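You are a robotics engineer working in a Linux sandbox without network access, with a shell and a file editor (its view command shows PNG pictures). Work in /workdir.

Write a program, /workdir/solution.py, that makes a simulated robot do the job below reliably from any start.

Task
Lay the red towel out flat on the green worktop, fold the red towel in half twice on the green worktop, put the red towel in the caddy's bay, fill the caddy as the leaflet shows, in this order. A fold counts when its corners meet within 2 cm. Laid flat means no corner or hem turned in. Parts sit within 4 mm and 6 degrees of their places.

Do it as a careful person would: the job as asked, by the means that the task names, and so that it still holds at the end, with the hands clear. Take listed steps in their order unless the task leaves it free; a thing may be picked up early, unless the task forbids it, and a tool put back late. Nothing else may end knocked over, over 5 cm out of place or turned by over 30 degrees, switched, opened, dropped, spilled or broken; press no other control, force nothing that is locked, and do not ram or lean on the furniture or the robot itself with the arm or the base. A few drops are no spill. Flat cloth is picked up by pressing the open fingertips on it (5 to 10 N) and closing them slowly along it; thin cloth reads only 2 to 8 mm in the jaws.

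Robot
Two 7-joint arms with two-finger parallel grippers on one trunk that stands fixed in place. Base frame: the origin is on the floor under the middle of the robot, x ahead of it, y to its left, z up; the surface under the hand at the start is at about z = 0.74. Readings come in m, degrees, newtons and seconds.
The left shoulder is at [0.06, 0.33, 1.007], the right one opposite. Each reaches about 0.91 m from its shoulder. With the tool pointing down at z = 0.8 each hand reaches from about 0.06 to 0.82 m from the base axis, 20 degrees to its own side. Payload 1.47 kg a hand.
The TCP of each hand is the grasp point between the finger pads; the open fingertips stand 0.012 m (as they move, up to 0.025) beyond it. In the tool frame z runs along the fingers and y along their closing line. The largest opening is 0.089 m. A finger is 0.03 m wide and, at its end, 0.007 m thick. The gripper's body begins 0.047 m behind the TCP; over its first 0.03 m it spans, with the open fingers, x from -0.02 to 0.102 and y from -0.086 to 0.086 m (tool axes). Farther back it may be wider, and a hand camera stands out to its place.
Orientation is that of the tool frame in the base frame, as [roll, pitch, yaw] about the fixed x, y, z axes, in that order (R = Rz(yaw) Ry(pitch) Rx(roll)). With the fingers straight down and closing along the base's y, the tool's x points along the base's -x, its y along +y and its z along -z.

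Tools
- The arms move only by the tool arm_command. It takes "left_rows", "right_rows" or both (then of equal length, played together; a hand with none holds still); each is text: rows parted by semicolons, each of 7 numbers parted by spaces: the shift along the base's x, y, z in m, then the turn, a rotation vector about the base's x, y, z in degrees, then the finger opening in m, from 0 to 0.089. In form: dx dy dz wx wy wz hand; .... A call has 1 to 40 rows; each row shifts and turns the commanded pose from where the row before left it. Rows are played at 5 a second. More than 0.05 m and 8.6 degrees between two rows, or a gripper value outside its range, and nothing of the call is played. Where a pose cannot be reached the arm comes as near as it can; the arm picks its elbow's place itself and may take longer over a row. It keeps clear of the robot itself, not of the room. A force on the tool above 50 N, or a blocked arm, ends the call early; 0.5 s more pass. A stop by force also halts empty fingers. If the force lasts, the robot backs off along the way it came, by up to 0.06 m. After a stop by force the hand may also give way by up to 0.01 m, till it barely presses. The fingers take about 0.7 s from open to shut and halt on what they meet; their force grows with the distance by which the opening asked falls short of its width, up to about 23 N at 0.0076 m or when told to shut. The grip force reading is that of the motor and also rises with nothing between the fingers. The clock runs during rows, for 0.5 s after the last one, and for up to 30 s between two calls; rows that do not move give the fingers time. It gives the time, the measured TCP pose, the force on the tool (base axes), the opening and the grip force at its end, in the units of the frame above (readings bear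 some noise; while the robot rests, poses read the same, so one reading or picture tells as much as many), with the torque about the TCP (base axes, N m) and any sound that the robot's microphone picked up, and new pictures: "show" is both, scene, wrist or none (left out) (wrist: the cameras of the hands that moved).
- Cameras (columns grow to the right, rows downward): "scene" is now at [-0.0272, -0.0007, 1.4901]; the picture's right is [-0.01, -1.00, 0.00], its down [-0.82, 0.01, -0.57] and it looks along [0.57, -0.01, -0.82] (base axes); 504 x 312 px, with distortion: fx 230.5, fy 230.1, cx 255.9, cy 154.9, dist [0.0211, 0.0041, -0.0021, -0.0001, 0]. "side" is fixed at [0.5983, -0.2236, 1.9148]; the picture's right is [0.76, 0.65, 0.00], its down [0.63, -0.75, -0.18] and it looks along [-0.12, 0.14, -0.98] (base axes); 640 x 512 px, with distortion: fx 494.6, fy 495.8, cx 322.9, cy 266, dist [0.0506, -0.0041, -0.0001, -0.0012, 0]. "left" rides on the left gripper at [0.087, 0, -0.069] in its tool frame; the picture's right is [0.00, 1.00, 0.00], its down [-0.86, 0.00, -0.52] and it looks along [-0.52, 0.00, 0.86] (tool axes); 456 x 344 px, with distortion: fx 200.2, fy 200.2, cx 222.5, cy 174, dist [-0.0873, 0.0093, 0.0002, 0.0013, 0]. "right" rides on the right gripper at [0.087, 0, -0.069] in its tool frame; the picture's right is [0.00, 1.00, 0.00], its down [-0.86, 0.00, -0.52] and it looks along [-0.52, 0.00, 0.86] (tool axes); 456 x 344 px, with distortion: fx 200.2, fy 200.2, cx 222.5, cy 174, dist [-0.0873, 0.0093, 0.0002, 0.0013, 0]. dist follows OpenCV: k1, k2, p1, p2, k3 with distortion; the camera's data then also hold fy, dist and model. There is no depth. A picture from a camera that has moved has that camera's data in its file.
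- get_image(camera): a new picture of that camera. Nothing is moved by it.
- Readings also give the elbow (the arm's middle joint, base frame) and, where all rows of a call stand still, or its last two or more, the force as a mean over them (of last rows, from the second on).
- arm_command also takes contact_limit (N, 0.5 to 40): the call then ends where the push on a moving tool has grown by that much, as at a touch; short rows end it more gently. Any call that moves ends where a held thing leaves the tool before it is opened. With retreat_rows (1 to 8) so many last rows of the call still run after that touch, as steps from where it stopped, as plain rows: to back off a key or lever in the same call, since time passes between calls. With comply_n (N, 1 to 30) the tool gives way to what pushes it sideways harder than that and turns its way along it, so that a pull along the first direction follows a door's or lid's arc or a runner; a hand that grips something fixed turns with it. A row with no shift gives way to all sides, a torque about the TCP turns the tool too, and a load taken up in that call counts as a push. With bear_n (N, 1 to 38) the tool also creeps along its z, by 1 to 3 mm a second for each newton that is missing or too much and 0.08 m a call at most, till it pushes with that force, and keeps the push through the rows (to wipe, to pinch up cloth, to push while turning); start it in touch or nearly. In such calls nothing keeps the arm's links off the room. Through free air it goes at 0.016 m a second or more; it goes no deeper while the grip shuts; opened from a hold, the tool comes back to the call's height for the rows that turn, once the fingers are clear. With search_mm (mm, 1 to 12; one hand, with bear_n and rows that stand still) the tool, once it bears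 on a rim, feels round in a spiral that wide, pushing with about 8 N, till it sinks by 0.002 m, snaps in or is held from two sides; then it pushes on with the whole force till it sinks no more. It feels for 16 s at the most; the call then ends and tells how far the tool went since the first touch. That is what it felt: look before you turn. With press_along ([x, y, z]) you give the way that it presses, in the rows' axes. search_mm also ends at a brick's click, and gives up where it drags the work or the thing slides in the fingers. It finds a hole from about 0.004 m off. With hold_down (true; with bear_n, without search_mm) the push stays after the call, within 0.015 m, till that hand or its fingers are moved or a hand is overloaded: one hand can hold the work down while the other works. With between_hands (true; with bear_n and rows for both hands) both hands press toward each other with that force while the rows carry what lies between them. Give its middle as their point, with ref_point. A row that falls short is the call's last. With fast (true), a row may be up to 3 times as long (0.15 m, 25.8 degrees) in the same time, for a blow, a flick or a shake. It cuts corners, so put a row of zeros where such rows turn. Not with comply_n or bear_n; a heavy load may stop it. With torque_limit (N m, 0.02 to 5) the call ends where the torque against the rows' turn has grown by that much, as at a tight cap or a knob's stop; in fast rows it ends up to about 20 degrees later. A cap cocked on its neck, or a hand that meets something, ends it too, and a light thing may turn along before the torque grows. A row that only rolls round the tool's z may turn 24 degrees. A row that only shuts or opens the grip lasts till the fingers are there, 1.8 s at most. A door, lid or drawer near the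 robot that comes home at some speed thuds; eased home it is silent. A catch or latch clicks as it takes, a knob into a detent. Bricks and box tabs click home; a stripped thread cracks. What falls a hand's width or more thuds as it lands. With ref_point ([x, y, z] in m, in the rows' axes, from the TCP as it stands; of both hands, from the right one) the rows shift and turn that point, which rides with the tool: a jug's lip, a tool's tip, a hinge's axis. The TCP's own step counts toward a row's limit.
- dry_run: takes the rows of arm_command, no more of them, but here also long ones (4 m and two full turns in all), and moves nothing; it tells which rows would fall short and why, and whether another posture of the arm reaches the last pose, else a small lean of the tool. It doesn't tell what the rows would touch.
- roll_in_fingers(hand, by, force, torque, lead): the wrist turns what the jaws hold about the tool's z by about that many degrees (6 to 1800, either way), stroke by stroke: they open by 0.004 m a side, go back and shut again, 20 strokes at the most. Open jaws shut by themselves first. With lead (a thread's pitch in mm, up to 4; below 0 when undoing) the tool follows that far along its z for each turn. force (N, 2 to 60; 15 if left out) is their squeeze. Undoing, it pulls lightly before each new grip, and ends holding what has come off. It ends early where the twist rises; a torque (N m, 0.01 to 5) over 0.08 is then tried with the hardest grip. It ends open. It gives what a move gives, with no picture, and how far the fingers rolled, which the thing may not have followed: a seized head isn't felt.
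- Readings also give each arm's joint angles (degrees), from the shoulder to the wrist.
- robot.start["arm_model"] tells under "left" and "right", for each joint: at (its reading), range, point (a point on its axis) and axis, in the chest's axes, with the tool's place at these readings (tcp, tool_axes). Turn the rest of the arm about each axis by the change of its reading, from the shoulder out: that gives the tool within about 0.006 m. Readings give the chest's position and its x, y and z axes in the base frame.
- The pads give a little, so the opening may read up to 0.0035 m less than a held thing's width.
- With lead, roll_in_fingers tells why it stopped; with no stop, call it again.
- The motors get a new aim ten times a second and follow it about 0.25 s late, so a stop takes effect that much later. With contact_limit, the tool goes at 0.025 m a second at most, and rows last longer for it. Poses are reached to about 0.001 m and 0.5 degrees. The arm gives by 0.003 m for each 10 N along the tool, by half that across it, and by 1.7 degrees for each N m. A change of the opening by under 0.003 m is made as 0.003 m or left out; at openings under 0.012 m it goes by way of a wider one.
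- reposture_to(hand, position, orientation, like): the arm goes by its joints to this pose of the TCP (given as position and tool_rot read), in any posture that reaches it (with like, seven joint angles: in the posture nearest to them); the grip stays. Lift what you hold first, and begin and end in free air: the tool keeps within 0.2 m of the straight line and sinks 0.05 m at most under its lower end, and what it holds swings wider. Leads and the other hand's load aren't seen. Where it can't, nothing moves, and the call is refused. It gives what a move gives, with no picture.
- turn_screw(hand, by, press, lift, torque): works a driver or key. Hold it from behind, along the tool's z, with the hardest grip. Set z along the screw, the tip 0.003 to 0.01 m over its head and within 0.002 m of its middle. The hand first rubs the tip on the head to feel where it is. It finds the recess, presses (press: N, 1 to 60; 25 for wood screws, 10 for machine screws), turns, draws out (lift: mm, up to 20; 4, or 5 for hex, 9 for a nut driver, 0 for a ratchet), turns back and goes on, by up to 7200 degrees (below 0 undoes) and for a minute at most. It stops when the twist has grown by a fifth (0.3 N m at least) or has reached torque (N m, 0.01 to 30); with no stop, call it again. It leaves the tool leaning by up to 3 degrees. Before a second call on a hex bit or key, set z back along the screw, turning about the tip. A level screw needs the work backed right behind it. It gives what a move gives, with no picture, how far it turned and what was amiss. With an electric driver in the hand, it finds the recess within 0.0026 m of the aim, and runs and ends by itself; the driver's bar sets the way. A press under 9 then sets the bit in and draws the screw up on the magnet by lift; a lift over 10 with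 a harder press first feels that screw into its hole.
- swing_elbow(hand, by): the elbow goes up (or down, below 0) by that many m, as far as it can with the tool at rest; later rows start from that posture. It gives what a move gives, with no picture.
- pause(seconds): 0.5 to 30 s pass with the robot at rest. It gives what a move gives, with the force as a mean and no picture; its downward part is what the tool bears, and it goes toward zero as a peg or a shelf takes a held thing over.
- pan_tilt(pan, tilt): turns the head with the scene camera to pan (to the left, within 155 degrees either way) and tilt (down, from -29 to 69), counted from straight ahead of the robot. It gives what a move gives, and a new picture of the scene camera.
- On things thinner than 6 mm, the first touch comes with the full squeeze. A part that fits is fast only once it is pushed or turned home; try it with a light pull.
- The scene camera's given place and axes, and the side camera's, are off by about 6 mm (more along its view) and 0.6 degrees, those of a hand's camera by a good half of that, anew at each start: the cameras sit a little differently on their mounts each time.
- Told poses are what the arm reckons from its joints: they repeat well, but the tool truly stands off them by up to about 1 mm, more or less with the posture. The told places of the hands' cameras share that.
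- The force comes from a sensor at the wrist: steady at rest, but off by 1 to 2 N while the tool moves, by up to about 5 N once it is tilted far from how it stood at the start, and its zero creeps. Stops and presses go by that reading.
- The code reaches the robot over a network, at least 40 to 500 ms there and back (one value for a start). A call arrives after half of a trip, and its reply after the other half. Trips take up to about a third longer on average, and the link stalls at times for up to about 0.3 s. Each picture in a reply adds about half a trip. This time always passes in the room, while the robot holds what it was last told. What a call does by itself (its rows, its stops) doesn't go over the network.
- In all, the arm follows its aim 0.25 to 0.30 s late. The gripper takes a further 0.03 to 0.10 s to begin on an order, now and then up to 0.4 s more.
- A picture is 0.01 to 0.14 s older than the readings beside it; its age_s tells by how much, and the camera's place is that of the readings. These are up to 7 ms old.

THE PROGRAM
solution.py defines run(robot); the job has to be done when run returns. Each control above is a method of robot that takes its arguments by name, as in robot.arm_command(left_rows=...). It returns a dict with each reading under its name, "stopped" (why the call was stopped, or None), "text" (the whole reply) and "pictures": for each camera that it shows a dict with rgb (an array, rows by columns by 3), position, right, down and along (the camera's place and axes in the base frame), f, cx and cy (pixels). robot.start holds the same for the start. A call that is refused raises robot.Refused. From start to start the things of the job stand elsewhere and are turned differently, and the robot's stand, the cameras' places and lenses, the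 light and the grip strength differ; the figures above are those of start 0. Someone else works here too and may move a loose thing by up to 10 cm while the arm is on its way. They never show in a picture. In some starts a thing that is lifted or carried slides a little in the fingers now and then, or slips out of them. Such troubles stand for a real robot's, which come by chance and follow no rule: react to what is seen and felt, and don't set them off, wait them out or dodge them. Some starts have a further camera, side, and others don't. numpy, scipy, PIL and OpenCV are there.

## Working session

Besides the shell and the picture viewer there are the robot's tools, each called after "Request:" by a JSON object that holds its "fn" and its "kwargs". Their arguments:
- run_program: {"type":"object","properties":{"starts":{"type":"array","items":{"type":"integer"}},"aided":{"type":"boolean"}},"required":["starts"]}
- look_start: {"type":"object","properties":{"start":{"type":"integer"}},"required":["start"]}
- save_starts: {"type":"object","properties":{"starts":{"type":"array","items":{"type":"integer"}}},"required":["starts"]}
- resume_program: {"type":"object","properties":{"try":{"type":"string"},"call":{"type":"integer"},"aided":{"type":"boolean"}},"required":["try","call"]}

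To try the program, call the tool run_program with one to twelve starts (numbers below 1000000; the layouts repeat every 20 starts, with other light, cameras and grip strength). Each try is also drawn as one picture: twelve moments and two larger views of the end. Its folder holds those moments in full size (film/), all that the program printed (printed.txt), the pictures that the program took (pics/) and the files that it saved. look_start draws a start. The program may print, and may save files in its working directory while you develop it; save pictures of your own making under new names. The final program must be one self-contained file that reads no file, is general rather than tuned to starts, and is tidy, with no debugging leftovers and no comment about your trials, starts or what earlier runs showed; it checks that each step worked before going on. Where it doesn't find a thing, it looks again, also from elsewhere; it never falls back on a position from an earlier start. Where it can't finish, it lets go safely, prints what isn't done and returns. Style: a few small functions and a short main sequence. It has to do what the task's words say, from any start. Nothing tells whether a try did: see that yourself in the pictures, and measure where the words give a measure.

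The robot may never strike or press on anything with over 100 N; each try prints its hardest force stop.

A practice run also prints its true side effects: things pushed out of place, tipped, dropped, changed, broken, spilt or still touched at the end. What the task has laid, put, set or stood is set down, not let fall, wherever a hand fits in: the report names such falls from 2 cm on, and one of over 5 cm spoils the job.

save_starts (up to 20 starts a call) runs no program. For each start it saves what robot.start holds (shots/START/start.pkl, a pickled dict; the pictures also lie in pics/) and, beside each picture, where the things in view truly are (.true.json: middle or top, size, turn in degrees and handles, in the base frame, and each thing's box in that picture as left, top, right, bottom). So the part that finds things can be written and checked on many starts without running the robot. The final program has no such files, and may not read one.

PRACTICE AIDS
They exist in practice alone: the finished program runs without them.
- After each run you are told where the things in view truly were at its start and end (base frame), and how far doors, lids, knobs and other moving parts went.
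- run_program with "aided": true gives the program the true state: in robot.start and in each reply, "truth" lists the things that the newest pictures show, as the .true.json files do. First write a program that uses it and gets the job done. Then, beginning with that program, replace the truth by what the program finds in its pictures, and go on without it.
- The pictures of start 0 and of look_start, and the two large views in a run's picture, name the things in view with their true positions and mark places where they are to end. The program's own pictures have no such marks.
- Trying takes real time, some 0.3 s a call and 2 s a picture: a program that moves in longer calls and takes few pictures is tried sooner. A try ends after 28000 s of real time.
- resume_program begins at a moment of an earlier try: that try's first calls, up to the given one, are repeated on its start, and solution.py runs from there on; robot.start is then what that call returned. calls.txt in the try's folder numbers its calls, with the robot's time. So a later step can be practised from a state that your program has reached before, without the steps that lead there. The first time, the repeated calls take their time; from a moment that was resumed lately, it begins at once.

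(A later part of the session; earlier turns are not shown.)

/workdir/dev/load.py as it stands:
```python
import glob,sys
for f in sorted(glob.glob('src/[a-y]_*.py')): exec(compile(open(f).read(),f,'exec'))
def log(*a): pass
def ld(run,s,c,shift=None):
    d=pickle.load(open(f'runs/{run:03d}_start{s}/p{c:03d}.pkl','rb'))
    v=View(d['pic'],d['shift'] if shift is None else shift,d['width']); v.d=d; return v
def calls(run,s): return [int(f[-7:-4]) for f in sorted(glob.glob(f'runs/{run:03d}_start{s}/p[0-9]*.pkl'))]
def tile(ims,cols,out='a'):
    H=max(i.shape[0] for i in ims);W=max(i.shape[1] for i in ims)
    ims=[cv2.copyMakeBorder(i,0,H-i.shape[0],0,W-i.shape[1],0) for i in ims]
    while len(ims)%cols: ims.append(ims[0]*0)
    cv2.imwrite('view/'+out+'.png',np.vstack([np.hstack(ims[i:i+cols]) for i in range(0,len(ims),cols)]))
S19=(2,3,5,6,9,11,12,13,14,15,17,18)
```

```bash
cd /workdir; cat src/d_items.py src/h_fill.py; cat dev/zs.py dev/m4.py dev/mk.sh dev/mkr.sh dev/r3.py dev/x2.py
```

```text
# ---------------------------------------------------------------- finding the condiments

def worktop_nearby(plan, layer):
    """What a layer reads on the bare worktop round each cell."""
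    bare = (abs(plan.red) < 0.09) & (abs(plan.red + plan.blue) < 0.13) & (plan.light > -0.6)
    return ndimage.uniform_filter(np.where(bare, layer, 0), 70) / (ndimage.uniform_filter(bare * 1.0, 70) + 1e-3)


def is_red(plan):
    return ramp(plan.red, 0.35, 0.85)


def is_yellow(plan):
    return ramp(-plan.blue, 0.15, 0.6) * ramp(plan.red, 0.7, 0.5)


def is_black(plan):
    return ramp(worktop_nearby(plan, plan.light) - plan.light, 0.2, 0.6) * ramp(plan.red, 0.35, 0.2)


def is_silvery(plan):
    pale = plan.red + plan.blue
    return ramp(pale, worktop_nearby(plan, pale) + 0.04, 0.2) * ramp(plan.red, 0.28, 0.2) * ramp(plan.light, -0.7, -0.4)


# A part is a colour test and a convex profile of (height, radius) pairs; grip is the TCP's height over the foot.
Item = namedtuple("Item", "name radius height grip parts")
BOTTLE = [(0.001, 0.018), (0.005, 0.0235), (0.099, 0.0235), (0.131, 0.0173)]
NOZZLE = [(0.131, 0.007), (0.156, 0.002)]
POT = [(0.001, 0.0185), (0.058, 0.0185)]
CAP = [(0.068, 0.019), (0.083, 0.013)]
LEAFLET_ORDER = (
    Item("ketchup bottle", 0.0235, 0.156, 0.114, [(is_red, NOZZLE), (is_red, BOTTLE)]),
    Item("mustard bottle", 0.0235, 0.156, 0.114, [(is_yellow, NOZZLE), (is_yellow, BOTTLE)]),
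    Item("salt pot", 0.019, 0.083, 0.068, [(is_silvery, CAP), (is_silvery, POT)]),
    Item("pepper pot", 0.019, 0.083, 0.068, [(is_silvery, CAP), (is_black, POT)]),
)
Place = namedtuple("Place", "foot axis")


def surface(profile, place):
    """Points on the rings of a profile that is set on a place."""
    first = np.cross(place.axis, [1, 0, 0] if abs(place.axis[2]) > 0.5 else UP)
    frame = np.array([first, np.cross(place.axis, first)]) / length(first)
    return np.vstack([place.foot + height * place.axis + circle(radius) @ frame for height, radius in profile])


def ground_under(caddy, xy, radius=0.0):
    """Height of what a thing of this radius rests on: the worktop, the towel in the bay, the rack or a hole's floor."""
    local = turned(xy - caddy[:2], -caddy[2])
    if (abs(local) > CADDY_HALF).any():
        return TABLE
    if local[0] < RACK_EDGE:
        return HOLE_FLOOR + 0.004
    in_hole = (length(HOLES - local) < 0.006) & (np.array(HOLE_RADII) > radius)
    return HOLE_FLOOR if radius and in_hole.any() else RIM


def item_colours(plan, room, caddy, item):
    """For each part, +1 where its colour shows, -1 where another does, and 0 where that tells nothing."""
    x, y = np.moveaxis(plan.xy, -1, 0)
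    beyond = (x < room.front + 0.01) | (x > room.leaflet_foot - 0.012) | (y < room.right + 0.012)
    over_caddy = (abs(turned(plan.xy - caddy[:2], -caddy[2])) < CADDY_HALF + 0.02).all(-1)
    doubtful = {is_red: over_caddy & (plan.red < 1.15), is_yellow: False, is_silvery: beyond, is_black: beyond}
    colours = [(np.nan_to_num(2 * test(plan) - 1), doubtful[test]) for test, _ in item.parts]
    return [np.where(doubt, np.minimum(colour, 0), colour) for colour, doubt in colours]


def silhouette_match(plan, colours, item, place):
    """For each part, the sum of its colour over its silhouette, and the silhouette's area."""
    hulls = [plan.cells(plan.shadow(surface(profile, place))) for _, profile in item.parts]
    low = np.maximum(np.vstack(hulls).min(0).astype(int) - 2, 0)
    window = tuple(slice(a, max(a, b)) for a, b in zip(low, np.vstack(hulls).max(0).astype(int) + 3))
    covered = np.zeros(plan.seen[window].shape)
    sums = np.zeros((len(hulls), 2))
    for index, hull in enumerate(hulls if covered.size else []):
        mask = np.zeros(covered.shape, np.uint8)
        cv2.fillConvexPoly(mask, cv2.convexHull(np.int32((hull - low)[:, ::-1] * 16)), 255, cv2.LINE_AA, 4)
        share = np.maximum(mask / 255 - covered, 0)
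        covered += share
        sums[index] = np.sum(share * colours[index][window]), np.sum(share * plan.seen[window])
    return sums


def item_guesses(plan, colours, item):
    """Rough middles of the item, standing (x, y) and lying (x, y, bearing), from the patches of its colours."""
    patches = ndimage.binary_opening(np.max(colours, axis=0) > 0, iterations=4)
    for patch in [p for p in blobs(patches, 400) if (colours[0][p] > 0).sum() > 150][:5]:
        seen_at = plan.xy[patch].mean(0)
        standing, lying = (seen_at + (plan.eye[:2] - seen_at) * up / (plan.eye[2] - TABLE) for up in (0.55 * item.height, item.radius))
        way = bearing(np.linalg.svd(plan.xy[patch] - seen_at, full_matrices=False)[2][0])
        yield from (standing, np.append(lying, way), np.append(lying, way + 180))


def find_item(views, room, caddy, item, guess=None):
    """The item's place, standing or lying, or None; with a guess it is only sought there."""
    def place_of(v):
        if len(v) == 2:
            return Place(np.append(v, ground_under(caddy, v, item.radius)), UP)
        foot = v[:2] - unit(v[2]) * item.height / 2
        return Place(np.append(foot, ground_under(caddy, v[:2]) + item.radius), np.append(unit(v[2]), 0))

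    def match(v):
        return sum(silhouette_match(plan, c, item, place_of(v)) for plan, c in zip(plans, colours))

    def convincing(sums):
        if guess is not None:
            return (sums[:, 0] > 0.4 * sums[:, 1] + 200).any()
        return sums[:, 0].sum() > 0.4 * sums[:, 1].sum() and sums[-1, 0] > 0.15 * sums[-1, 1] + 20

    window = [(room.front - 0.08, room.right - 0.06), (room.leaflet_foot + 0.1, room.leaflet_left + 0.35)]
    plans = [Plan(view, *(window if guess is None else (guess[:2] - 0.16, guess[:2] + 0.16))) for view in views]
    colours = [item_colours(plan, room, caddy, item) for plan in plans]
    guesses = [guess] if guess is not None else [g for plan, c in zip(plans, colours) for g in item_guesses(plan, c, item)]
    fits = [climb(lambda v: match(v)[:, 0].sum() / 1000, g, np.array([0.008, 0.008, 8])[:len(g)]) for g in guesses]
    log('item', item.name, [(v.round(3).tolist(), match(v).round().tolist()) for v in sorted(fits, key=lambda v: -match(v)[:, 0].sum())[:3]])  #DEV
    fits = [v for v in fits if convincing(match(v))]
    return place_of(max(fits, key=lambda v: match(v)[:, 0].sum())) if fits else None


# ---------------------------------------------------------------- filling the caddy

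OVER_ITEMS = 0.95


def survey_items(arms, room, index):
    """The caddy and the condiments, looking on from further places until the one that is due is found."""
    spots = [(0.17, 0.45, 0), (0.2, 0.2, 0), (0.2, 0.33, 90), (0.12, 0.3, 0), (0.22, 0.7, 0)]
    views = []
    for x, y, heading in spots:
        views.append(look_from(arms, RIGHT, (room.front + x, room.right + y), 0.44, heading))
        if len(views) < 2:
            continue
        caddy = locate_caddy(arms, room, views, range(index, 4))
        done = [(item, Place(np.append(hole, HOLE_FLOOR), UP)) for item, hole in zip(LEAFLET_ORDER[:index], on_caddy(caddy, HOLES))]
        loose = [(item, find_item(views[-2:], room, caddy, item)) for item in LEAFLET_ORDER[index:]]
        if loose[0][1]:
            return Scene(room, caddy, done + [pair for pair in loose if pair[1]])
    raise Failed(f"the {LEAFLET_ORDER[index].name} was not found")


def best_grip(scene, item, xy, z, liked):
    """The pose for the fingers round a standing item whose heading leaves the hand the most room."""
    poses = [pose(xy, z + item.grip, heading, 2 * item.radius + 0.022) for heading in range(-180, 190, 10)]
    return max((p for p in poses if wrist_allows(RIGHT, p)),
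               key=lambda p: min(clearance(scene, p, but=item), 0.03) - 3e-5 * abs(p[3] - liked))


def aim_at_hole(arms, scene, index, seat):
    """The seating pose, corrected by a close look at the hole, or None if the hole is not there."""
    travel(arms, RIGHT, changed(seat, z=OVER_ITEMS, opening=OPEN), OVER_ITEMS)
    plan = Plan(arms.look(RIGHT), seat[:2] - 0.06, seat[:2] + 0.06, RIM, 0.0005)
    hole = seat[:2]
    for margin in (0.005, 0.0012):
        hole = climb(lambda xy: hole_contrast(plan, xy, index, margin), hole, margin)
    log('hole', hole, hole - seat[:2], hole_contrast(plan, hole, index, 0.002))  #DEV
    return changed(seat, hole - seat[:2]) if hole_contrast(plan, hole, index, 0.002) > 7 else None


def pick_up(arms, scene, item, grip):
    """Look once more from right above, then take hold; tells whether the item is held."""
    travel(arms, RIGHT, changed(grip, z=grip[2] + 0.1 + 0.156 - item.height, opening=OPEN), OVER_ITEMS)
    place = find_item([arms.look(RIGHT)], scene.room, scene.caddy, item, grip[:2])
    if place is None or length(place.foot[:2] - grip[:2]) > 0.012:
        return False
    grip = changed(grip, place.foot[:2] - grip[:2])
    arms.move({RIGHT: [changed(grip, (0, 0, 0.06))]})
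    return close_on(arms, item, grip)


def close_on(arms, item, grip):
    arms.move({RIGHT: [grip]}, step=0.01, contact_limit=6)
    if arms.at(RIGHT)[2] > grip[2] + 0.006:
        return False
    arms.move({RIGHT: [changed(arms.at(RIGHT), opening=0)]}, rest=1)
    return holds(arms, item)


def holds(arms, item):
    return 1.4 * item.radius < arms.width(RIGHT) < 2 * item.radius + 0.004


def carrying_path(scene, item, start, goal):
    """The shortest way that keeps clear of the other things and over the worktop; a high one if no low one does."""
    def room_along(path):
        poses = np.vstack([np.linspace(a, b, 8) for a, b in zip([start] + path, path)])
        return min(min(clearance(scene, p, item, item), p[0] - scene.room.front - 0.025) for p in poses)

    middle = (start + goal) / 2
    detours = sorted(grid((-0.12, -0.12), (0.13, 0.13), 0.04).reshape(-1, 2), key=length)
    paths = [[changed(middle, d, heading=h), goal] for d in detours for h in (middle[3], goal[3], start[3])]
    least = min(0.008, room_along([start]), clearance(scene, goal, item, item)) - 0.001
    high = [changed(p, z=HOLE_FLOOR + 0.17 + item.grip) for p in (start, goal)] + [goal]
    return next((path for path in paths if room_along(path) > least), high)


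def lower_into_hole(arms, item, seat):
    """Lower the held item till it rests, feeling for the hole if it meets the rim; tells whether it is in."""
    def inside():
        return holds(arms, item) and arms.at(RIGHT)[2] < seat[2] + 0.02

    arms.move({RIGHT: [changed(seat, (0, 0, 0.034))]})
    arms.move({RIGHT: [changed(seat, (0, 0, -0.004))]}, step=0.008, contact_limit=4)
    if holds(arms, item) and not inside():
        arms.play({RIGHT: [[0] * 7] * 3}, bear_n=8, search_mm=5)
    if inside() and arms.at(RIGHT)[2] > seat[2] + 0.003:
        arms.move({RIGHT: [changed(arms.at(RIGHT), z=seat[2] - 0.002)]}, step=0.008, contact_limit=8)
    return inside()


def let_go(arms, item):
    here = changed(arms.at(RIGHT), opening=2 * item.radius + 0.022)
    arms.move({RIGHT: [here]}, rest=2)
    arms.move({RIGHT: [changed(here, -0.07 * attitude(here).apply(UP))]}, step=0.025)


def set_down(arms, item, p):
    """Put the held item on what lies under a pose."""
    if not arms.move({RIGHT: [changed(p, (0, 0, 0.025))]}, step=0.02):
        arms.move({RIGHT: [changed(p, (0, 0, -0.008))]}, step=0.008, contact_limit=3)
    let_go(arms, item)


def move_to_hole(arms, scene, index):
    """One go at taking a standing item to its hole; tells whether it was set in."""
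    item, place = scene.places[index]
    seat = best_grip(scene, item, on_caddy(scene.caddy, HOLES[index]), HOLE_FLOOR, 110)
    seat = aim_at_hole(arms, scene, index, seat)
    if seat is None or not pick_up(arms, scene, item, best_grip(scene, item, place.foot, place.foot[2], seat[3])):
        let_go(arms, item)
        return False
    taken, seat = arms.at(RIGHT), changed(seat, opening=0)
    start, goal = (changed(p, z=RIM + 0.012 + item.grip) for p in (taken, seat))
    path = carrying_path(scene, item, start, goal)
    log('path', np.array(path)[:, :4].round(3).tolist())  #DEV
    arms.move({RIGHT: [start] + path}, step=0.02)
    seated = holds(arms, item) and lower_into_hole(arms, item, seat)
    if seated or not holds(arms, item):
        let_go(arms, item)
    else:
        arms.move({RIGHT: path[::-1] + [start]}, step=0.02)
        set_down(arms, item, taken)
    return seated


def stand_up(arms, scene, index):
    """Take a lying item by its middle, tip it upright and set it on the free part of the worktop."""
    item, place = scene.places[index]
    way = place.axis[:2]
    heading = azimuth(RIGHT, place.foot) + np.clip(wrap(bearing(way) - azimuth(RIGHT, place.foot)), -168, 168)
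    grips = [(pose(place.foot[:2] + way * (up + 0.008), place.foot[2] + 0.008, heading, 2 * item.radius + 0.02, -way * lean), up, lean)
             for lean in (28, 18) for up in item.height * np.array([0.5, 0.4, 0.6])]
    grip, up, lean = max(grips, key=lambda g: min(clearance(scene, g[0], but=item), 0.015))
    log('stand_up', grip, clearance(scene, grip, but=item))  #DEV
    if clearance(scene, grip, but=item) < -0.01:
        raise Failed(f"the {item.name} lies where the hand does not fit")
    travel(arms, RIGHT, changed(grip, (0, 0, 0.05)), 1.0)
    if not close_on(arms, item, grip):
        return let_go(arms, item)
    spot = np.array([max(scene.room.front + 0.16, 0.44), free_from(scene) + 0.07])
    facing = azimuth(RIGHT, spot)
    upright = pose(spot, TABLE + up + 0.008, facing, 0, unit(facing) * (90 - lean))
    lifted = changed(grip, z=1.0, opening=0)
    over = pose(spot, 1.0, facing, 0, -unit(facing) * lean)
    arms.move({RIGHT: [lifted, changed(over, lean=(0, 0)), changed(over, z=0.88, lean=(0, 0)), changed(upright, z=0.88)]}, step=0.03)
    set_down(arms, item, upright) if holds(arms, item) else let_go(arms, item)


def is_seated(scene, index):
    item, place = scene.places[index]
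    return place.axis[2] > 0.5 and length(place.foot[:2] - on_caddy(scene.caddy, HOLES[index])) < 0.006


def fill_hole(arms, room, index):
    for _ in range(8):
        scene = survey_items(arms, room, index)
        item, place = scene.places[index]
        log('fill', item.name, place, arms.things.get(item.name, {}).get('centre'), scene.caddy)  #DEV
        if place.axis[2] < 0.5:
            stand_up(arms, scene, index)
        elif is_seated(scene, index) or move_to_hole(arms, scene, index):
            return
    raise Failed(f"the {item.name} did not go into its hole")
import re
TRY,START=map(int,re.findall(r'(\d+)_start(\d+)',os.getcwd())[0])
def SNAP(arms,tag=''):
    r=arms.robot.get_image(camera='scene'); arms.n+=1
    cv2.imwrite(f'h{arms.n:03d}.png',r['pictures']['scene']['rgb'][...,::-1])
    for t in r.get('truth') or []:
        if t['name']=='red towel': arms.things['red towel']=t; log(f'#{arms.n} snap',np.round(np.array(t['own_corners'])*1000).astype(int).tolist(),tag)
ORDER=[42,45,51,44,56,48,57,55,69,60,67,73]
def run(robot):
    arms=Arms(robot); k=ORDER.index(START)
    try:
        scene=get_ready(arms); log(scene)
        for h in REST: calibrate(arms,scene,h)
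        v=[(0.044,0.044,True),(0,0,True),(0.044,0.044,False)][k%3]; log('variant',v)
        stow(arms,scene,fold_twice(arms,scene,lay_flat(arms,scene)),*v)
    except Failed as e: print(e); log('FAILED',e); SNAP(arms,'failed'); let_towel_go(arms,scene)
# mk.sh main.py : dev build;  mk.sh : final build
cd /workdir
if [ -n "$1" ]; then cat src/[a-y]_*.py $1 > solution.py; else cat src/[a-z]_*.py | grep -v '#DEV' > solution.py; fi
python3 -m py_compile solution.py && wc -l solution.py
# mkr.sh run main.py : build with the scenes of an earlier run, for resume_program
python3 - "$1" > /tmp/head.py <<'P'
import sys,glob,re
print('SAVED={')
for d in sorted(glob.glob(f'runs/{int(sys.argv[1]):03d}_start*')):
    t=open(d+'/log.txt').read(); m=re.search(r'Scene\(.*?places=\[\]\)',t,re.S)
    if not m: continue
    sh={h:[float(x)/1000 for x in v.split()] for h,v in re.findall(r'shift (\w+) \[(.*?)\]',t)}
    print(d.split('start')[1],':(',' '.join(m[0].replace('array','np.array').split()),',',sh,'),')
print('''}
import re
TRY,START=map(int,re.findall(r'(\\d+)_start(\\d+)',os.getcwd())[0])
def resume(robot):
    arms=Arms(robot); scene,sh=SAVED[START]; log(scene)
    for h in sh: arms.camera_shift[h]=np.array(sh[h]); log('shift',h,np.array(sh[h])*1000)
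    return arms,scene
def HANG(arms):
    r=arms.robot.get_image(camera='scene'); arms.n+=1
    cv2.imwrite(f'h{arms.n:03d}.png',r['pictures']['scene']['rgb'][...,::-1])''')
P
cat /tmp/head.py "$2" > /tmp/main.py; sh dev/mk.sh /tmp/main.py
def corners(arms): return np.array(arms.things['red towel']['own_corners'])
def SNAP(arms,tag=''):
    r=arms.robot.get_image(camera='scene'); arms.n+=1
    cv2.imwrite(f'h{arms.n:03d}.png',r['pictures']['scene']['rgb'][...,::-1])
    for t in r.get('truth') or []:
        if t['name']=='red towel': arms.things['red towel']=t; log(f'#{arms.n} snap',np.round(np.array(t['own_corners'])*1000).astype(int).tolist(),tag)
def side_look(arms,xy,z):
    travel(arms,RIGHT,tipped((xy[0],xy[1]-0.1,z),90,OPEN,(0,45)),0.87); arms.look(RIGHT)
def run(robot):
    arms,scene=resume(robot); f=scene.room.front
    try:
        SNAP(arms); c=corners(arms)[2,:2]
        a=c+[0.065,0.06]; b=np.array([f+0.005,a[1]])
        drag(arms,{LEFT:stroke(arms,scene,LEFT,[a,b],[0,0])}); SNAP(arms,'over')
        park(arms,LEFT)
        side_look(arms,(f-0.03,c[1]-0.02),0.76)
        stand_aside(arms,scene)
        drag(arms,{LEFT:stroke(arms,scene,LEFT,[b+[0.03,0],b+[0.17,0]],[0,0])}); SNAP(arms,'back')
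        cl=survey_towel(arms,scene); cl=bring_in(arms,scene,cl)
        if cl.is_flat(): return
        c=corners(arms)[2,:2]; a=c+[0.05,0.05]
        grip=pose(a,TOUCH+0.002,turnable(LEFT,a,-25),0.05)
        travel(arms,LEFT,changed(grip,z=0.83),0.86); pinch(arms,{LEFT:grip},{LEFT:np.zeros(2)})
        carry(arms,{LEFT:[changed(grip,z=0.89,opening=0)]},0.02,2)
        side_look(arms,(c[0],c[1]),0.79); SNAP(arms,'lifted'); stand_aside(arms,scene)
        carry(arms,{LEFT:[changed(grip,(-0.05,-0.02),z=0.85,opening=0),changed(grip,(0.0,0),z=0.8,opening=0),changed(grip,(0.06,0.025),z=0.775,opening=0)]},0.015,2)
        smooth_out(arms,{LEFT:np.zeros(2)},0.06)
        survey_towel(arms,scene).is_flat()
    except Failed as e: print(e); log('FAILED',e)

def run(robot):
    arms=Arms(robot)
    try:
        scene=get_ready(arms); log(scene)
        for h in REST: calibrate(arms,scene,h)
        c=np.array(arms.things['red towel']['centre'][:2])
        look_from(arms,LEFT,c+[0.015,0],0.38); look_from(arms,LEFT,c+[0.07,0],0.25); look_from(arms,LEFT,c+[-0.05,0],0.25)
        travel(arms,LEFT,REST[LEFT],1.0)
        for i in range(4): fill_hole(arms,scene.room,i)
        look_from(arms,RIGHT,scene.caddy[:2],0.44)
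    except Failed as e: print(e)
```

```bash
cd /workdir; cat dev/t28.py; python3 dev/t28.py 49; cat dev/mm.py dev/zz.py dev/t27.py
```

```text
# t28.py run [starts] : fold and stow statistics
import sys,re,glob,numpy as np,itertools
run=int(sys.argv[1])
for d in sorted(glob.glob(f'runs/{run:03d}_start*'),key=lambda d:int(d.split('start')[1])):
    if len(sys.argv)>2 and d.split('start')[1] not in sys.argv[2].split(','): continue
    out=[d.split('start')[1]]; C=None; tugs=0; n=0
    f=lambda v:','.join(str(int(round(x))) for x in v)
    mx=lambda: f'MAX {max(np.linalg.norm(a-b) for a,b in itertools.combinations(C,2)):.0f}'
    for l in open(d+'/log.txt'):
        m=re.match(r'#(\d+) (look \w+|snap) (\[\[.*?\]\])(.*)',l)
        tag=None
        if m:
            C=np.array(eval(m[3])); n=m[1]
            if m[2]=='snap': tag=m[4].strip()
        if l.startswith('draw'): tugs+=1
        if l.startswith('variant'): out.append(l[8:].strip())
        if l.startswith('flat'): out.append('f'+l.split()[1])
        if l.startswith('scrape'): out.append(f'scrape#{n}')
        if l.startswith('RECOVER'): out.append('REC')
        if l.startswith('FAILED'): out.append(f'#{n} '+l.strip())
        if l.startswith('pinched'): out.append('p'+f(np.array(eval(l[8:]))*1e4))
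        if l.startswith('aim'):
            u=(C[2]+C[3]-C[0]-C[1])[:2]; u=u/np.linalg.norm(u)
            out.append(f'tugs{tugs} shear'+f([(C[1]-C[0])[:2]@u,(C[2]-C[3])[:2]@u]))
        nums=[float(x) for x in re.findall(r'-?\d+\.?\d*',l)]
        if l.startswith('widths'): out.append('W'+f(nums))
        if l.startswith('corner'): out.append(f'\n   #{n} corner {f(nums[:3])} {f((C[1]-C[0])[:2])}|{f((C[2]-C[3])[:2])}')
        if l.startswith('landing'): out.append(f'#{n} [{f(nums[:2])}]>{f(nums[2:])}')
        if tag=='doubled': out.append(f'F1 {f((C[1]-C[0])[:2])}|{f((C[2]-C[3])[:2])}')
        elif l.startswith('stack'): out.append(f'\n   #{n} stack {f(nums)} {f((C[1]-C[0])[:2])}|{f((C[2]-C[3])[:2])} halves {f(((C[2]+C[3]-C[0]-C[1])/2)[:2])} {mx()}')
        elif l.startswith('stowed'): out.append(f'#{n} stowed {mx()}')
        elif tag: out.append(f'{tag} {mx()}')
    print(*out)
42 (0.044, 0.044, True) f42.5 scrape#46 f5.5 tugs5 shear-4,-6 p23,23 F1 -5,2|-1,0 W136,134 p23,29 
   #118 corner 503,172,88 -4,3|11,-23 #121 [66,43]>-6,-1 
   #125 stack 156,229 -4,1|11,-10 halves -4,6 MAX 16 p75 gripped MAX 14 hanging MAX 24 in bay MAX 26 #137 stowed MAX 28
44 (0.044, 0.044, True) f6.4 tugs2 shear14,15 p24,56 F1 -8,-9|-9,-9 W135,134 p24,28 
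   #66 corner 410,211,90 -7,-8|-3,-6 #69 [66,43]>-1,-9 
   #73 stack 156,229 -8,-8|12,-11 halves 5,-4 MAX 17 p104 gripped MAX 17 hanging MAX 20 in bay MAX 25 #86 stowed MAX 33
45 (0, 0, True) f6.9 tugs3 shear0,-2 p28,24 F1 -4,-1|-4,-1 W135,136 p24,28 
   #78 corner 499,105,88 -3,-1|1,-3 #81 [66,43]>-4,-4 
   #85 stack 157,228 -3,-1|14,-10 halves -6,2 MAX 17 p112 gripped MAX 16 hanging MAX 25 in bay MAX 22 #97 stowed MAX 20
48 (0.044, 0.044, False) f22.0 scrape#42 f3.4 tugs3 shear-11,-8 p23,23 F1 4,-6|4,-5 W135,135 p23,29 
   #107 corner 489,109,88 -1,12|3,-5 #110 [66,43]>-3,-5 
   #114 stack 158,230 -11,15|4,-5 halves -4,-1 MAX 19 p101 gripped MAX 16 hanging MAX 23 in bay MAX 17 #127 stowed MAX 15
51 (0.044, 0.044, False) f5.4 tugs2 shear10,21 p24,28 F1 -5,-9|-6,-11 W136,130 p24,24 p24,24 p24,24 #66 FAILED the strip's end was not caught failed MAX 378
55 (0, 0, True) f3.7 tugs3 shear1,0 p29,29 F1 -1,-3|-5,-4 W137,137 p24,24 p24,24 p24,24 #79 FAILED the strip's end was not caught failed MAX 365
56 (0, 0, True) f4.9 tugs3 shear-4,1 p28,28 F1 -5,-1|-2,-1 W135,137 p24,28 
   #78 corner 492,136,90 -5,0|5,-9 #81 [66,43]>0,-8 
   #85 stack 163,225 -5,0|8,-8 halves 10,-6 MAX 19 p133 gripped MAX 13 hanging MAX 337 in bay MAX 286 #97 stowed MAX 312
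57 (0.044, 0.044, True) f4.6 tugs3 shear6,7 p24,24 F1 -17,17|-4,-3 W137,135 p24,29 
   #78 corner 498,158,89 -17,17|1,-1 #81 [66,43]>-2,-10 
   #85 stack 164,223 -14,9|9,-7 halves 12,-8 MAX 36 p109 gripped MAX 17 hanging MAX 29 in bay MAX 23 #97 stowed MAX 23
60 (0.044, 0.044, True) f34.9 scrape#43 f3.6 tugs5 shear2,0 p23,23 F1 2,0|4,0 W136,137 p23,29 
   #110 corner 445,191,87 -4,3|3,0 #113 [66,43]>-1,-6 
   #117 stack 155,228 -5,7|3,0 halves -5,0 MAX 10 p140 gripped MAX 11 hanging MAX 282 in bay MAX 234 #130 stowed MAX 235
67 (0, 0, True) f34.2 scrape#51 f6.2 tugs6 shear-4,-7 p24,24 F1 3,1|4,-2 W136,135 p24,27 
   #127 corner 414,192,86 -4,3|3,-3 #130 [66,43]>-2,-7 
   #134 stack 154,223 -9,7|4,-3 halves 2,4 MAX 13 p129 gripped MAX 14 hanging MAX 311 in bay MAX 231 #147 stowed MAX 262
69 (0.044, 0.044, False) f23.5 scrape#47 f9.3 scrape#82 f50.0 scrape#103 f8.8 scrape#122 f7.4 tugs9 shear-5,0 p25,28 F1 4,-3|3,-2 W136,137 p25,28 
   #195 corner 410,138,88 -5,9|2,-2 #198 [66,43]>-2,-5 
   #202 stack 156,227 -6,10|2,-2 halves -4,2 MAX 12 p112 gripped MAX 10 hanging MAX 22 in bay MAX 11 #214 stowed MAX 10
73 (0.044, 0.044, False) f27.1 scrape#42 f4.3 tugs5 shear-3,-3 p25,25 F1 2,-2|3,-2 W136,137 p25,29 
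   #106 corner 547,186,88 -5,5|3,-1 #109 [66,43]>-3,-6 
   #113 stack 155,226 -8,12|3,-1 halves 0,0 MAX 15 p108 gripped MAX 15 hanging MAX 323 in bay MAX 282 #125 stowed MAX 280
# mm.py run start cols calls : hand pictures (pNNN) and scene snaps (hNNN) in one sheet
import sys,os,pickle,cv2,numpy as np
ims=[]; cols=int(sys.argv[1])
for spec in sys.argv[2:]:
    run,ss,cs=spec.split(':')
    for s in ss.split(','):
      for c in cs.split(','):
        d=f'runs/{int(run):03d}_start{s}/'; c=int(c)
        if os.path.exists(d+f'p{c:03d}.pkl'): im=pickle.load(open(d+f'p{c:03d}.pkl','rb'))['pic']['rgb'][30:300,60:400,::-1].copy()
        elif os.path.exists(d+f'h{c:03d}.png'): im=cv2.resize(cv2.imread(d+f'h{c:03d}.png')[50:265,120:390],(340,270),interpolation=cv2.INTER_CUBIC)
        else: im=np.zeros((270,340,3),np.uint8)
        cv2.putText(im,f'{s}:{c}',(3,14),0,0.5,(0,255,255),1); ims.append(im)
while len(ims)%cols: ims.append(ims[0]*0)
cv2.imwrite('view/a.png',np.vstack([np.hstack(ims[i:i+cols]) for i in range(0,len(ims),cols)]))
# zz.py cols scale x0 y0 x1 y1 run:start:calls : crops of hand pictures
import sys,os,pickle,cv2,numpy as np
cols=int(sys.argv[1]); k=float(sys.argv[2]); x0,y0,x1,y1=map(int,sys.argv[3:7]); ims=[]
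for spec in sys.argv[7:]:
    run,ss,cs=spec.split(':')
    for s in ss.split(','):
      for c in cs.split(','):
        d=f'runs/{int(run):03d}_start{s}/'; c=int(c)
        im=pickle.load(open(d+f'p{c:03d}.pkl','rb'))['pic']['rgb'][...,::-1] if os.path.exists(d+f'p{c:03d}.pkl') else cv2.imread(d+f'h{c:03d}.png')
        im=cv2.resize(im[y0:y1,x0:x1],None,fx=k,fy=k,interpolation=cv2.INTER_CUBIC)
        im=np.uint8(255*(im/255.)**0.75)
        cv2.putText(im,f'{s}:{c}',(3,14),0,0.5,(0,255,255),1); ims.append(im)
while len(ims)%cols: ims.append(ims[0]*0)
cv2.imwrite('view/a.png',np.vstack([np.hstack(ims[i:i+cols]) for i in range(0,len(ims),cols)]))
exec(open('dev/load.py').read())
import re
def scene_of(run,s):
    t=open(f'runs/{run:03d}_start{s}/log.txt').read(); m=re.search(r'Scene\(.*?places=\[\]\)',t,re.S)
    return eval(' '.join(m[0].replace('array','np.array').split()))
if __name__=='__main__':
    sc=scene_of(37,50)
    flat=Cloth(ld(37,50,61),sc); m=flat.margins(); print(m*1000)
    for c in (26,34):
        try: print(Cloth(ld(45,50,c),sc).far_left())
        except Failed as e: print(e)
    for c in (29,31,34): print(c,overhang(ld(45,50,c),np.array([0.487,0.249]),186.8,m)*1000)
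```

```bash
cd /workdir; python3 dev/zz.py 4 1.4 90 20 370 260 49:42,44,45,48:137,86,97,127 >/dev/null 2>&1; python3 dev/mm.py 4 49:42:125,137 49:44:73,86 49:45:85,97 49:48:114,127 49:69:202,214 49:57:85,97
```

```text
(no output)
```

View /workdir/view/a.png

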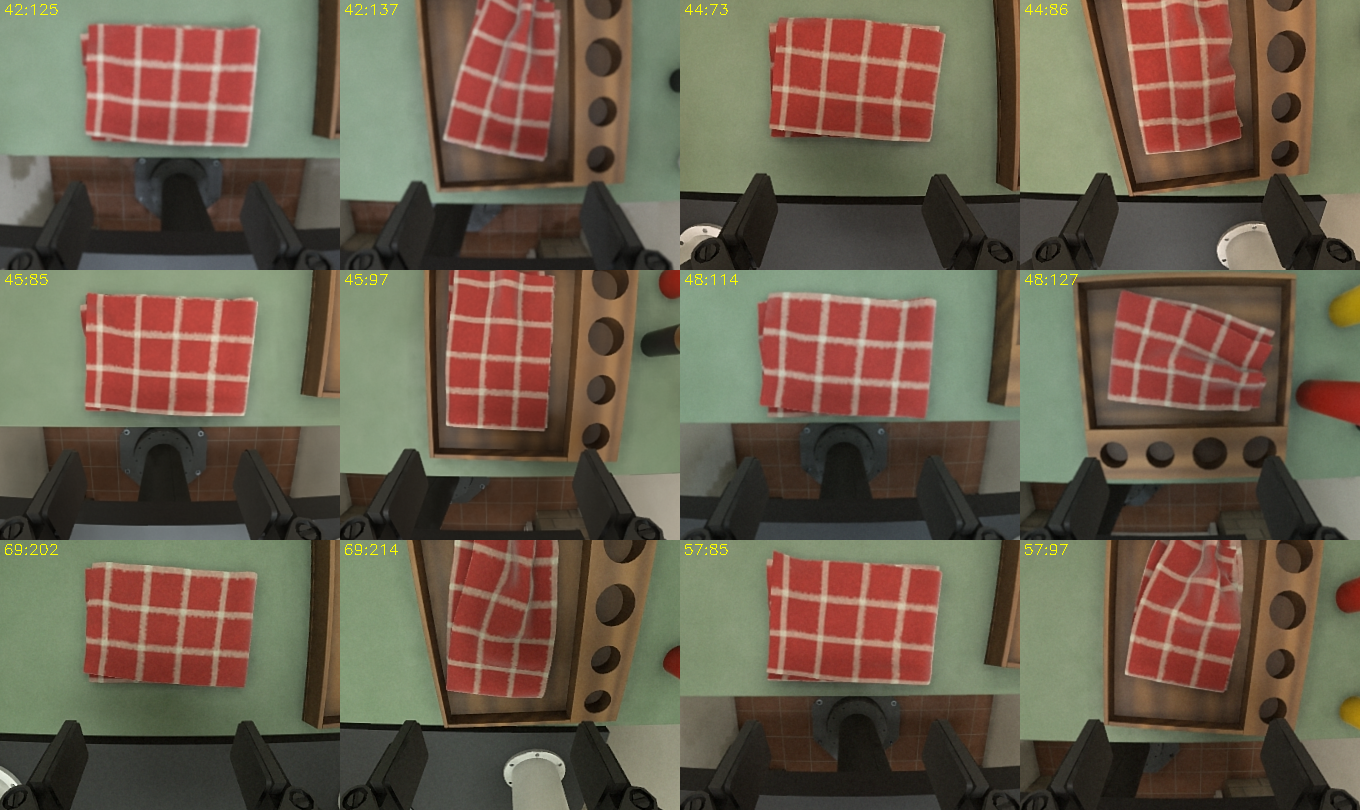

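```bash
cd /workdir; ls runs | grep -E '^0(19|20)_'; for d in runs/020_start*; do echo "== $d $(cat $d/printed.txt | head -3)"; grep -E "^(fill|stand_up|hole|RECOVER|Scene)" $d/log.txt | cut -c1-210; done | head -120
```

```text
019_start11
019_start12
019_start13
019_start14
019_start15
019_start17
019_start18
019_start2
019_start3
019_start5
019_start6
019_start9
020_start0
020_start1
020_start10
020_start16
020_start17
020_start18
020_start19
020_start2
020_start4
020_start6
020_start7
020_start8
== runs/020_start0 the salt pot lies where the hand does not fit
Scene(room=Room(front=np.float64(0.27200000000000013), right=np.float64(-0.6819999999999997), left=np.float64(0.6980000000000015), leaflet_foot=np.float64(0.6360000000000005), leaflet_left=np.float64(-0.1059999
fill ketchup bottle Place(foot=array([ 0.454, -0.466,  0.74 ]), axis=array([0., 0., 1.])) [0.454, -0.467, 0.818] [  0.45   -0.249 263.965]
hole [ 0.541 -0.359] [-0.001  0.   ] 20.00128936700962
fill mustard bottle Place(foot=array([ 0.458, -0.546,  0.74 ]), axis=array([0., 0., 1.])) [0.458, -0.546, 0.818] [  0.45   -0.25  263.958]
hole [ 0.47  -0.352] [-0.002 -0.001] 19.50170251814186
fill salt pot Place(foot=array([ 0.38 , -0.551,  0.74 ]), axis=array([0., 0., 1.])) [0.379, -0.552, 0.781] [  0.45   -0.249 264.002]
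hole [ 0.4   -0.345] [-0.002 -0.001] 19.61951765593603
fill salt pot Place(foot=array([ 0.396, -0.537,  0.759]), axis=array([-0.572, -0.82 ,  0.   ])) [0.371, -0.572, 0.759] [  0.45   -0.249 263.996]
stand_up [   0.373   -0.571    0.767 -124.902   10.299   14.762    0.058] -0.051039049819379234
== runs/020_start1 the salt pot did not go into its hole
Scene(room=Room(front=np.float64(0.3760000000000002), right=np.float64(-0.7419999999999998), left=np.float64(0.6420000000000015), leaflet_foot=np.float64(0.7440000000000005), leaflet_left=np.float64(-0.18199999
fill ketchup bottle Place(foot=array([ 0.466, -0.667,  0.74 ]), axis=array([0., 0., 1.])) [0.461, -0.665, 0.818] [  0.54   -0.323 269.423]
hole [ 0.638 -0.422] [-0.005  0.001] 20.271167951325452
fill mustard bottle Place(foot=array([ 0.412, -0.533,  0.74 ]), axis=array([0., 0., 1.])) [0.409, -0.532, 0.818] [  0.54   -0.323 269.439]
hole [ 0.567 -0.423] [-0.005  0.   ] 19.94801059719057
fill salt pot Place(foot=array([ 0.65 , -0.568,  0.74 ]), axis=array([0., 0., 1.])) [0.645, -0.568, 0.781] [  0.54   -0.323 269.449]
hole [ 0.496 -0.421] [-0.006  0.001] 20.115657932123508
fill salt pot Place(foot=array([ 0.65 , -0.568,  0.74 ]), axis=array([0., 0., 1.])) [0.645, -0.568, 0.781] [  0.54   -0.323 269.572]
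hole [ 0.496 -0.421] [-0.006  0.001] 19.904222487516613
fill salt pot Place(foot=array([ 0.65 , -0.569,  0.74 ]), axis=array([0., 0., 1.])) [0.645, -0.568, 0.781] [  0.54   -0.323 269.544]
hole [ 0.497 -0.421] [-0.005  0.   ] 19.901958227204453
fill salt pot Place(foot=array([ 0.651, -0.569,  0.74 ]), axis=array([0., 0., 1.])) [0.645, -0.568, 0.781] [  0.54   -0.323 269.505]
hole [ 0.496 -0.421] [-0.006  0.   ] 20.063179849989076
fill salt pot Place(foot=array([ 0.65 , -0.568,  0.74 ]), axis=array([0., 0., 1.])) [0.645, -0.568, 0.781] [  0.54   -0.323 269.485]
hole [ 0.496 -0.421] [-0.006  0.001] 20.097908580604823
fill salt pot Place(foot=array([ 0.65 , -0.568,  0.74 ]), axis=array([0., 0., 1.])) [0.645, -0.568, 0.781] [  0.54   -0.323 269.564]
hole [ 0.496 -0.421] [-0.006  0.001] 19.971440686709443
fill salt pot Place(foot=array([ 0.65 , -0.568,  0.74 ]), axis=array([0., 0., 1.])) [0.645, -0.568, 0.781] [  0.54   -0.323 269.473]
hole [ 0.496 -0.421] [-0.006  0.001] 19.968773713524563
fill salt pot Place(foot=array([ 0.65 , -0.569,  0.74 ]), axis=array([0., 0., 1.])) [0.645, -0.568, 0.781] [  0.54   -0.323 269.528]
hole [ 0.496 -0.421] [-0.006  0.   ] 19.90526181752446
== runs/020_start10 the salt pot lies where the hand does not fit
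Scene(room=Room(front=np.float64(0.3240000000000002), right=np.float64(-0.7859999999999998), left=np.float64(0.5900000000000014), leaflet_foot=np.float64(0.7800000000000006), leaflet_left=np.float64(-0.10199999
fill ketchup bottle Place(foot=array([ 0.405, -0.663,  0.74 ]), axis=array([0., 0., 1.])) [0.406, -0.661, 0.818] [  0.498  -0.325 266.002]
hole [ 0.595 -0.431] [0.    0.001] 20.490457993183263
fill mustard bottle Place(foot=array([ 0.494, -0.585,  0.74 ]), axis=array([0., 0., 1.])) [0.494, -0.584, 0.818] [  0.498  -0.325 266.163]
hole [ 0.523 -0.426] [-0.  0.] 19.849402799991058
fill salt pot Place(foot=array([ 0.694, -0.185,  0.759]), axis=array([-0.134, -0.991,  0.   ])) [0.634, -0.575, 0.781] [  0.498  -0.325 266.058]
stand_up [  0.687  -0.234   0.767 -97.677   2.405  17.839   0.058] 0.002630592828803069
fill salt pot Place(foot=array([ 0.704, -0.38 ,  0.759]), axis=array([-0.001,  1.   ,  0.   ])) [0.634, -0.575, 0.781] [  0.498  -0.325 266.117]
stand_up [  0.704  -0.322   0.767  90.048   0.015 -18.      0.058] 0.004612676613411472
fill salt pot Place(foot=array([ 0.721, -0.179,  0.759]), axis=array([ 0., -1.,  0.])) [0.634, -0.575, 0.781] [  0.498  -0.325 266.176]
stand_up [  0.721  -0.22    0.767 -89.991  -0.003  18.      0.058] -0.011847529254087358
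== runs/020_start16 the salt pot did not go into its hole
Scene(room=Room(front=np.float64(0.3240000000000002), right=np.float64(-0.7419999999999998), left=np.float64(0.6460000000000015), leaflet_foot=np.float64(0.6880000000000005), leaflet_left=np.float64(-0.17799999
fill ketchup bottle Place(foot=array([ 0.495, -0.51 ,  0.74 ]), axis=array([0., 0., 1.])) [0.494, -0.508, 0.818] [  0.518  -0.308 275.15 ]
hole [ 0.628 -0.395] [-0.002  0.003] 19.371720926415115
fill mustard bottle Place(foot=array([ 0.412, -0.577,  0.74 ]), axis=array([0., 0., 1.])) [0.412, -0.576, 0.818] [  0.518  -0.308 275.189]
hole [ 0.556 -0.403] [-0.003  0.001] 19.9498574000921
fill salt pot Place(foot=array([ 0.56 , -0.551,  0.74 ]), axis=array([0., 0., 1.])) [0.559, -0.549, 0.781] [  0.518  -0.308 275.242]
hole [ 0.487 -0.409] [-0.003  0.001] 20.90651664143405
fill salt pot Place(foot=array([ 0.56, -0.55,  0.74]), axis=array([0., 0., 1.])) [0.559, -0.549, 0.781] [  0.518  -0.308 275.264]
hole [ 0.487 -0.409] [-0.003  0.001] 20.94658312890534
fill salt pot Place(foot=array([ 0.56 , -0.551,  0.74 ]), axis=array([0., 0., 1.])) [0.559, -0.549, 0.781] [  0.517  -0.308 275.258]
hole [ 0.486 -0.409] [-0.003  0.001] 20.615165171624344
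fill salt pot Place(foot=array([ 0.56 , -0.551,  0.74 ]), axis=array([0., 0., 1.])) [0.559, -0.549, 0.781] [  0.518  -0.308 275.203]
hole [ 0.487 -0.409] [-0.003  0.   ] 20.895128696094663
fill salt pot Place(foot=array([ 0.56 , -0.551,  0.74 ]), axis=array([0., 0., 1.])) [0.559, -0.549, 0.781] [  0.518  -0.308 275.228]
hole [ 0.487 -0.409] [-0.003  0.001] 20.89283253430635
fill salt pot Place(foot=array([ 0.56 , -0.551,  0.74 ]), axis=array([0., 0., 1.])) [0.559, -0.549, 0.781] [  0.517  -0.308 275.207]
hole [ 0.486 -0.409] [-0.003  0.   ] 20.63142997150318
fill salt pot Place(foot=array([ 0.56 , -0.551,  0.74 ]), axis=array([0., 0., 1.])) [0.559, -0.549, 0.781] [  0.518  -0.308 275.179]
hole [ 0.487 -0.409] [-0.003  0.001] 20.90822793414314
fill salt pot Place(foot=array([ 0.56 , -0.551,  0.74 ]), axis=array([0., 0., 1.])) [0.559, -0.549, 0.781] [  0.518  -0.308 275.197]
hole [ 0.487 -0.409] [-0.003  0.   ] 20.76774548765033
== runs/020_start17 
Scene(room=Room(front=np.float64(0.3200000000000002), right=np.float64(-0.7339999999999998), left=np.float64(0.6340000000000015), leaflet_foot=np.float64(0.6920000000000005), leaflet_left=np.float64(-0.21399999
fill ketchup bottle Place(foot=array([ 0.556, -0.493,  0.74 ]), axis=array([0., 0., 1.])) [0.553, -0.493, 0.818] [  0.504  -0.279 265.703]
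hole [ 0.594 -0.386] [-0.005 -0.001] 20.36804721671211
fill mustard bottle Place(foot=array([ 0.381, -0.522,  0.74 ]), axis=array([0., 0., 1.])) [0.378, -0.523, 0.818] [  0.503  -0.279 265.741]
hole [ 0.523 -0.382] [-0.005 -0.002] 20.002734269295058
fill salt pot Place(foot=array([ 0.613, -0.574,  0.74 ]), axis=array([0., 0., 1.])) [0.608, -0.574, 0.781] [  0.503  -0.279 265.659]
hole [ 0.453 -0.377] [-0.005 -0.003] 20.266941291196474
fill pepper pot Place(foot=array([ 0.533, -0.592,  0.74 ]), axis=array([0., 0., 1.])) [0.529, -0.592, 0.781] [  0.496  -0.281 266.08 ]
hole [ 0.381 -0.375] [-0.005 -0.002] 20.59682112780864
== runs/020_start18 
Scene(room=Room(front=np.float64(0.27200000000000013), right=np.float64(-0.7859999999999998), left=np.float64(0.5940000000000014), leaflet_foot=np.float64(0.6400000000000005), leaflet_left=np.float64(-0.2259999
fill ketchup bottle Place(foot=array([ 0.536, -0.559,  0.74 ]), axis=array([0., 0., 1.])) [0.533, -0.56, 0.818] [  0.476  -0.364 176.765]
hole [ 0.369 -0.462] [-0.003 -0.   ] 18.858568340783773
fill mustard bottle Place(foot=array([ 0.477, -0.696,  0.74 ]), axis=array([0., 0., 1.])) [0.473, -0.696, 0.818] [  0.476  -0.364 176.82 ]
hole [ 0.373 -0.39 ] [-0.002  0.001] 19.65911495422391
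fill salt pot Place(foot=array([ 0.471, -0.563,  0.74 ]), axis=array([0., 0., 1.])) [0.468, -0.564, 0.781] [  0.476  -0.364 176.775]
hole [ 0.378 -0.321] [-0.002  0.001] 19.883031529932204
fill salt pot Place(foot=array([ 0.471, -0.563,  0.74 ]), axis=array([0., 0., 1.])) [0.468, -0.564, 0.781] [  0.476  -0.364 176.849]
hole [ 0.377 -0.32 ] [-0.002  0.   ] 20.028178478843195
fill salt pot Place(foot=array([ 0.47 , -0.563,  0.74 ]), axis=array([0., 0., 1.])) [0.468, -0.564, 0.781] [  0.476  -0.364 176.834]
hole [ 0.378 -0.321] [-0.002  0.   ] 19.745720379814475
fill salt pot Place(foot=array([ 0.471, -0.563,  0.74 ]), axis=array([0., 0., 1.])) [0.468, -0.564, 0.781] [  0.476  -0.364 176.849]
hole [ 0.377 -0.321] [-0.002  0.001] 20.407159756153227
fill pepper pot Place(foot=array([ 0.363, -0.677,  0.74 ]), axis=array([0., 0., 1.])) [0.36, -0.676, 0.781] [  0.477  -0.364 176.912]
hole [ 0.381 -0.255] [-0.002 -0.   ] 20.086810955552885
== runs/020_start19 the salt pot did not go into its hole
Scene(room=Room(front=np.float64(0.3240000000000002), right=np.float64(-0.7459999999999998), left=np.float64(0.6380000000000015), leaflet_foot=np.float64(0.6760000000000005), leaflet_left=np.float64(-0.14599999
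fill ketchup bottle Place(foot=array([ 0.429, -0.508,  0.74 ]), axis=array([0., 0., 1.])) [0.427, -0.506, 0.818] [  0.495  -0.315 267.968]
hole [ 0.593 -0.416] [-0.002  0.002] 20.558050424843763
fill mustard bottle Place(foot=array([ 0.441, -0.646,  0.74 ]), axis=array([0., 0., 1.])) [0.44, -0.644, 0.818] [  0.495  -0.315 267.981]
hole [ 0.521 -0.414] [-0.003  0.002] 19.634189881337388
fill salt pot Place(foot=array([ 0.58 , -0.563,  0.74 ]), axis=array([0., 0., 1.])) [0.579, -0.561, 0.781] [  0.495  -0.315 268.001]
hole [ 0.451 -0.411] [-0.003  0.001] 19.635340647744535
fill salt pot Place(foot=array([ 0.58 , -0.563,  0.74 ]), axis=array([0., 0., 1.])) [0.579, -0.561, 0.781] [  0.495  -0.315 267.969]
hole [ 0.451 -0.411] [-0.003  0.001] 19.8074795920421
fill salt pot Place(foot=array([ 0.581, -0.563,  0.74 ]), axis=array([0., 0., 1.])) [0.579, -0.561, 0.781] [  0.495  -0.315 267.982]
hole [ 0.452 -0.411] [-0.003  0.002] 19.74058112523242
fill salt pot Place(foot=array([ 0.581, -0.564,  0.74 ]), axis=array([0., 0., 1.])) [0.579, -0.561, 0.781] [  0.495  -0.315 267.956]
hole [ 0.452 -0.411] [-0.003  0.002] 19.727771995831613
fill salt pot Place(foot=array([ 0.581, -0.563,  0.74 ]), axis=array([0., 0., 1.])) [0.579, -0.561, 0.781] [  0.495  -0.315 267.982]
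hole [ 0.452 -0.411] [-0.003  0.001] 19.695002848883156
fill salt pot Place(foot=array([ 0.581, -0.563,  0.74 ]), axis=array([0., 0., 1.])) [0.579, -0.561, 0.781] [  0.495  -0.315 267.963]
hole [ 0.452 -0.411] [-0.003  0.001] 19.70256937173381
fill salt pot Place(foot=array([ 0.581, -0.564,  0.74 ]), axis=array([0., 0., 1.])) [0.579, -0.561, 0.781] [  0.495  -0.315 267.943]
hole [ 0.452 -0.412] [-0.003  0.002] 19.91060185481325
fill salt pot Place(foot=array([ 0.581, -0.563,  0.74 ]), axis=array([0., 0., 1.])) [0.579, -0.561, 0.781] [  0.495  -0.315 267.976]
hole [ 0.452 -0.411] [-0.002  0.001] 19.367528120257063
== runs/020_start2 the salt pot lies where the hand does not fit
Scene(room=Room(front=np.float64(0.3200000000000002), right=np.float64(-0.6779999999999997), left=np.float64(0.6900000000000015), leaflet_foot=np.float64(0.6800000000000005), leaflet_left=np.float64(-0.12599999
fill ketchup bottle Place(foot=array([ 0.49 , -0.581,  0.74 ]), axis=array([0., 0., 1.])) [0.487, -0.582, 0.818] [  0.511  -0.258 273.487]
hole [ 0.616 -0.351] [-0.005 -0.001] 18.267764948297103
fill mustard bottle Place(foot=array([ 0.618, -0.571,  0.74 ]), axis=array([0., 0., 1.])) [0.615, -0.574, 0.818] [  0.511  -0.258 273.4  ]
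hole [ 0.544 -0.358] [-0.005 -0.003] 18.007545265837873
```

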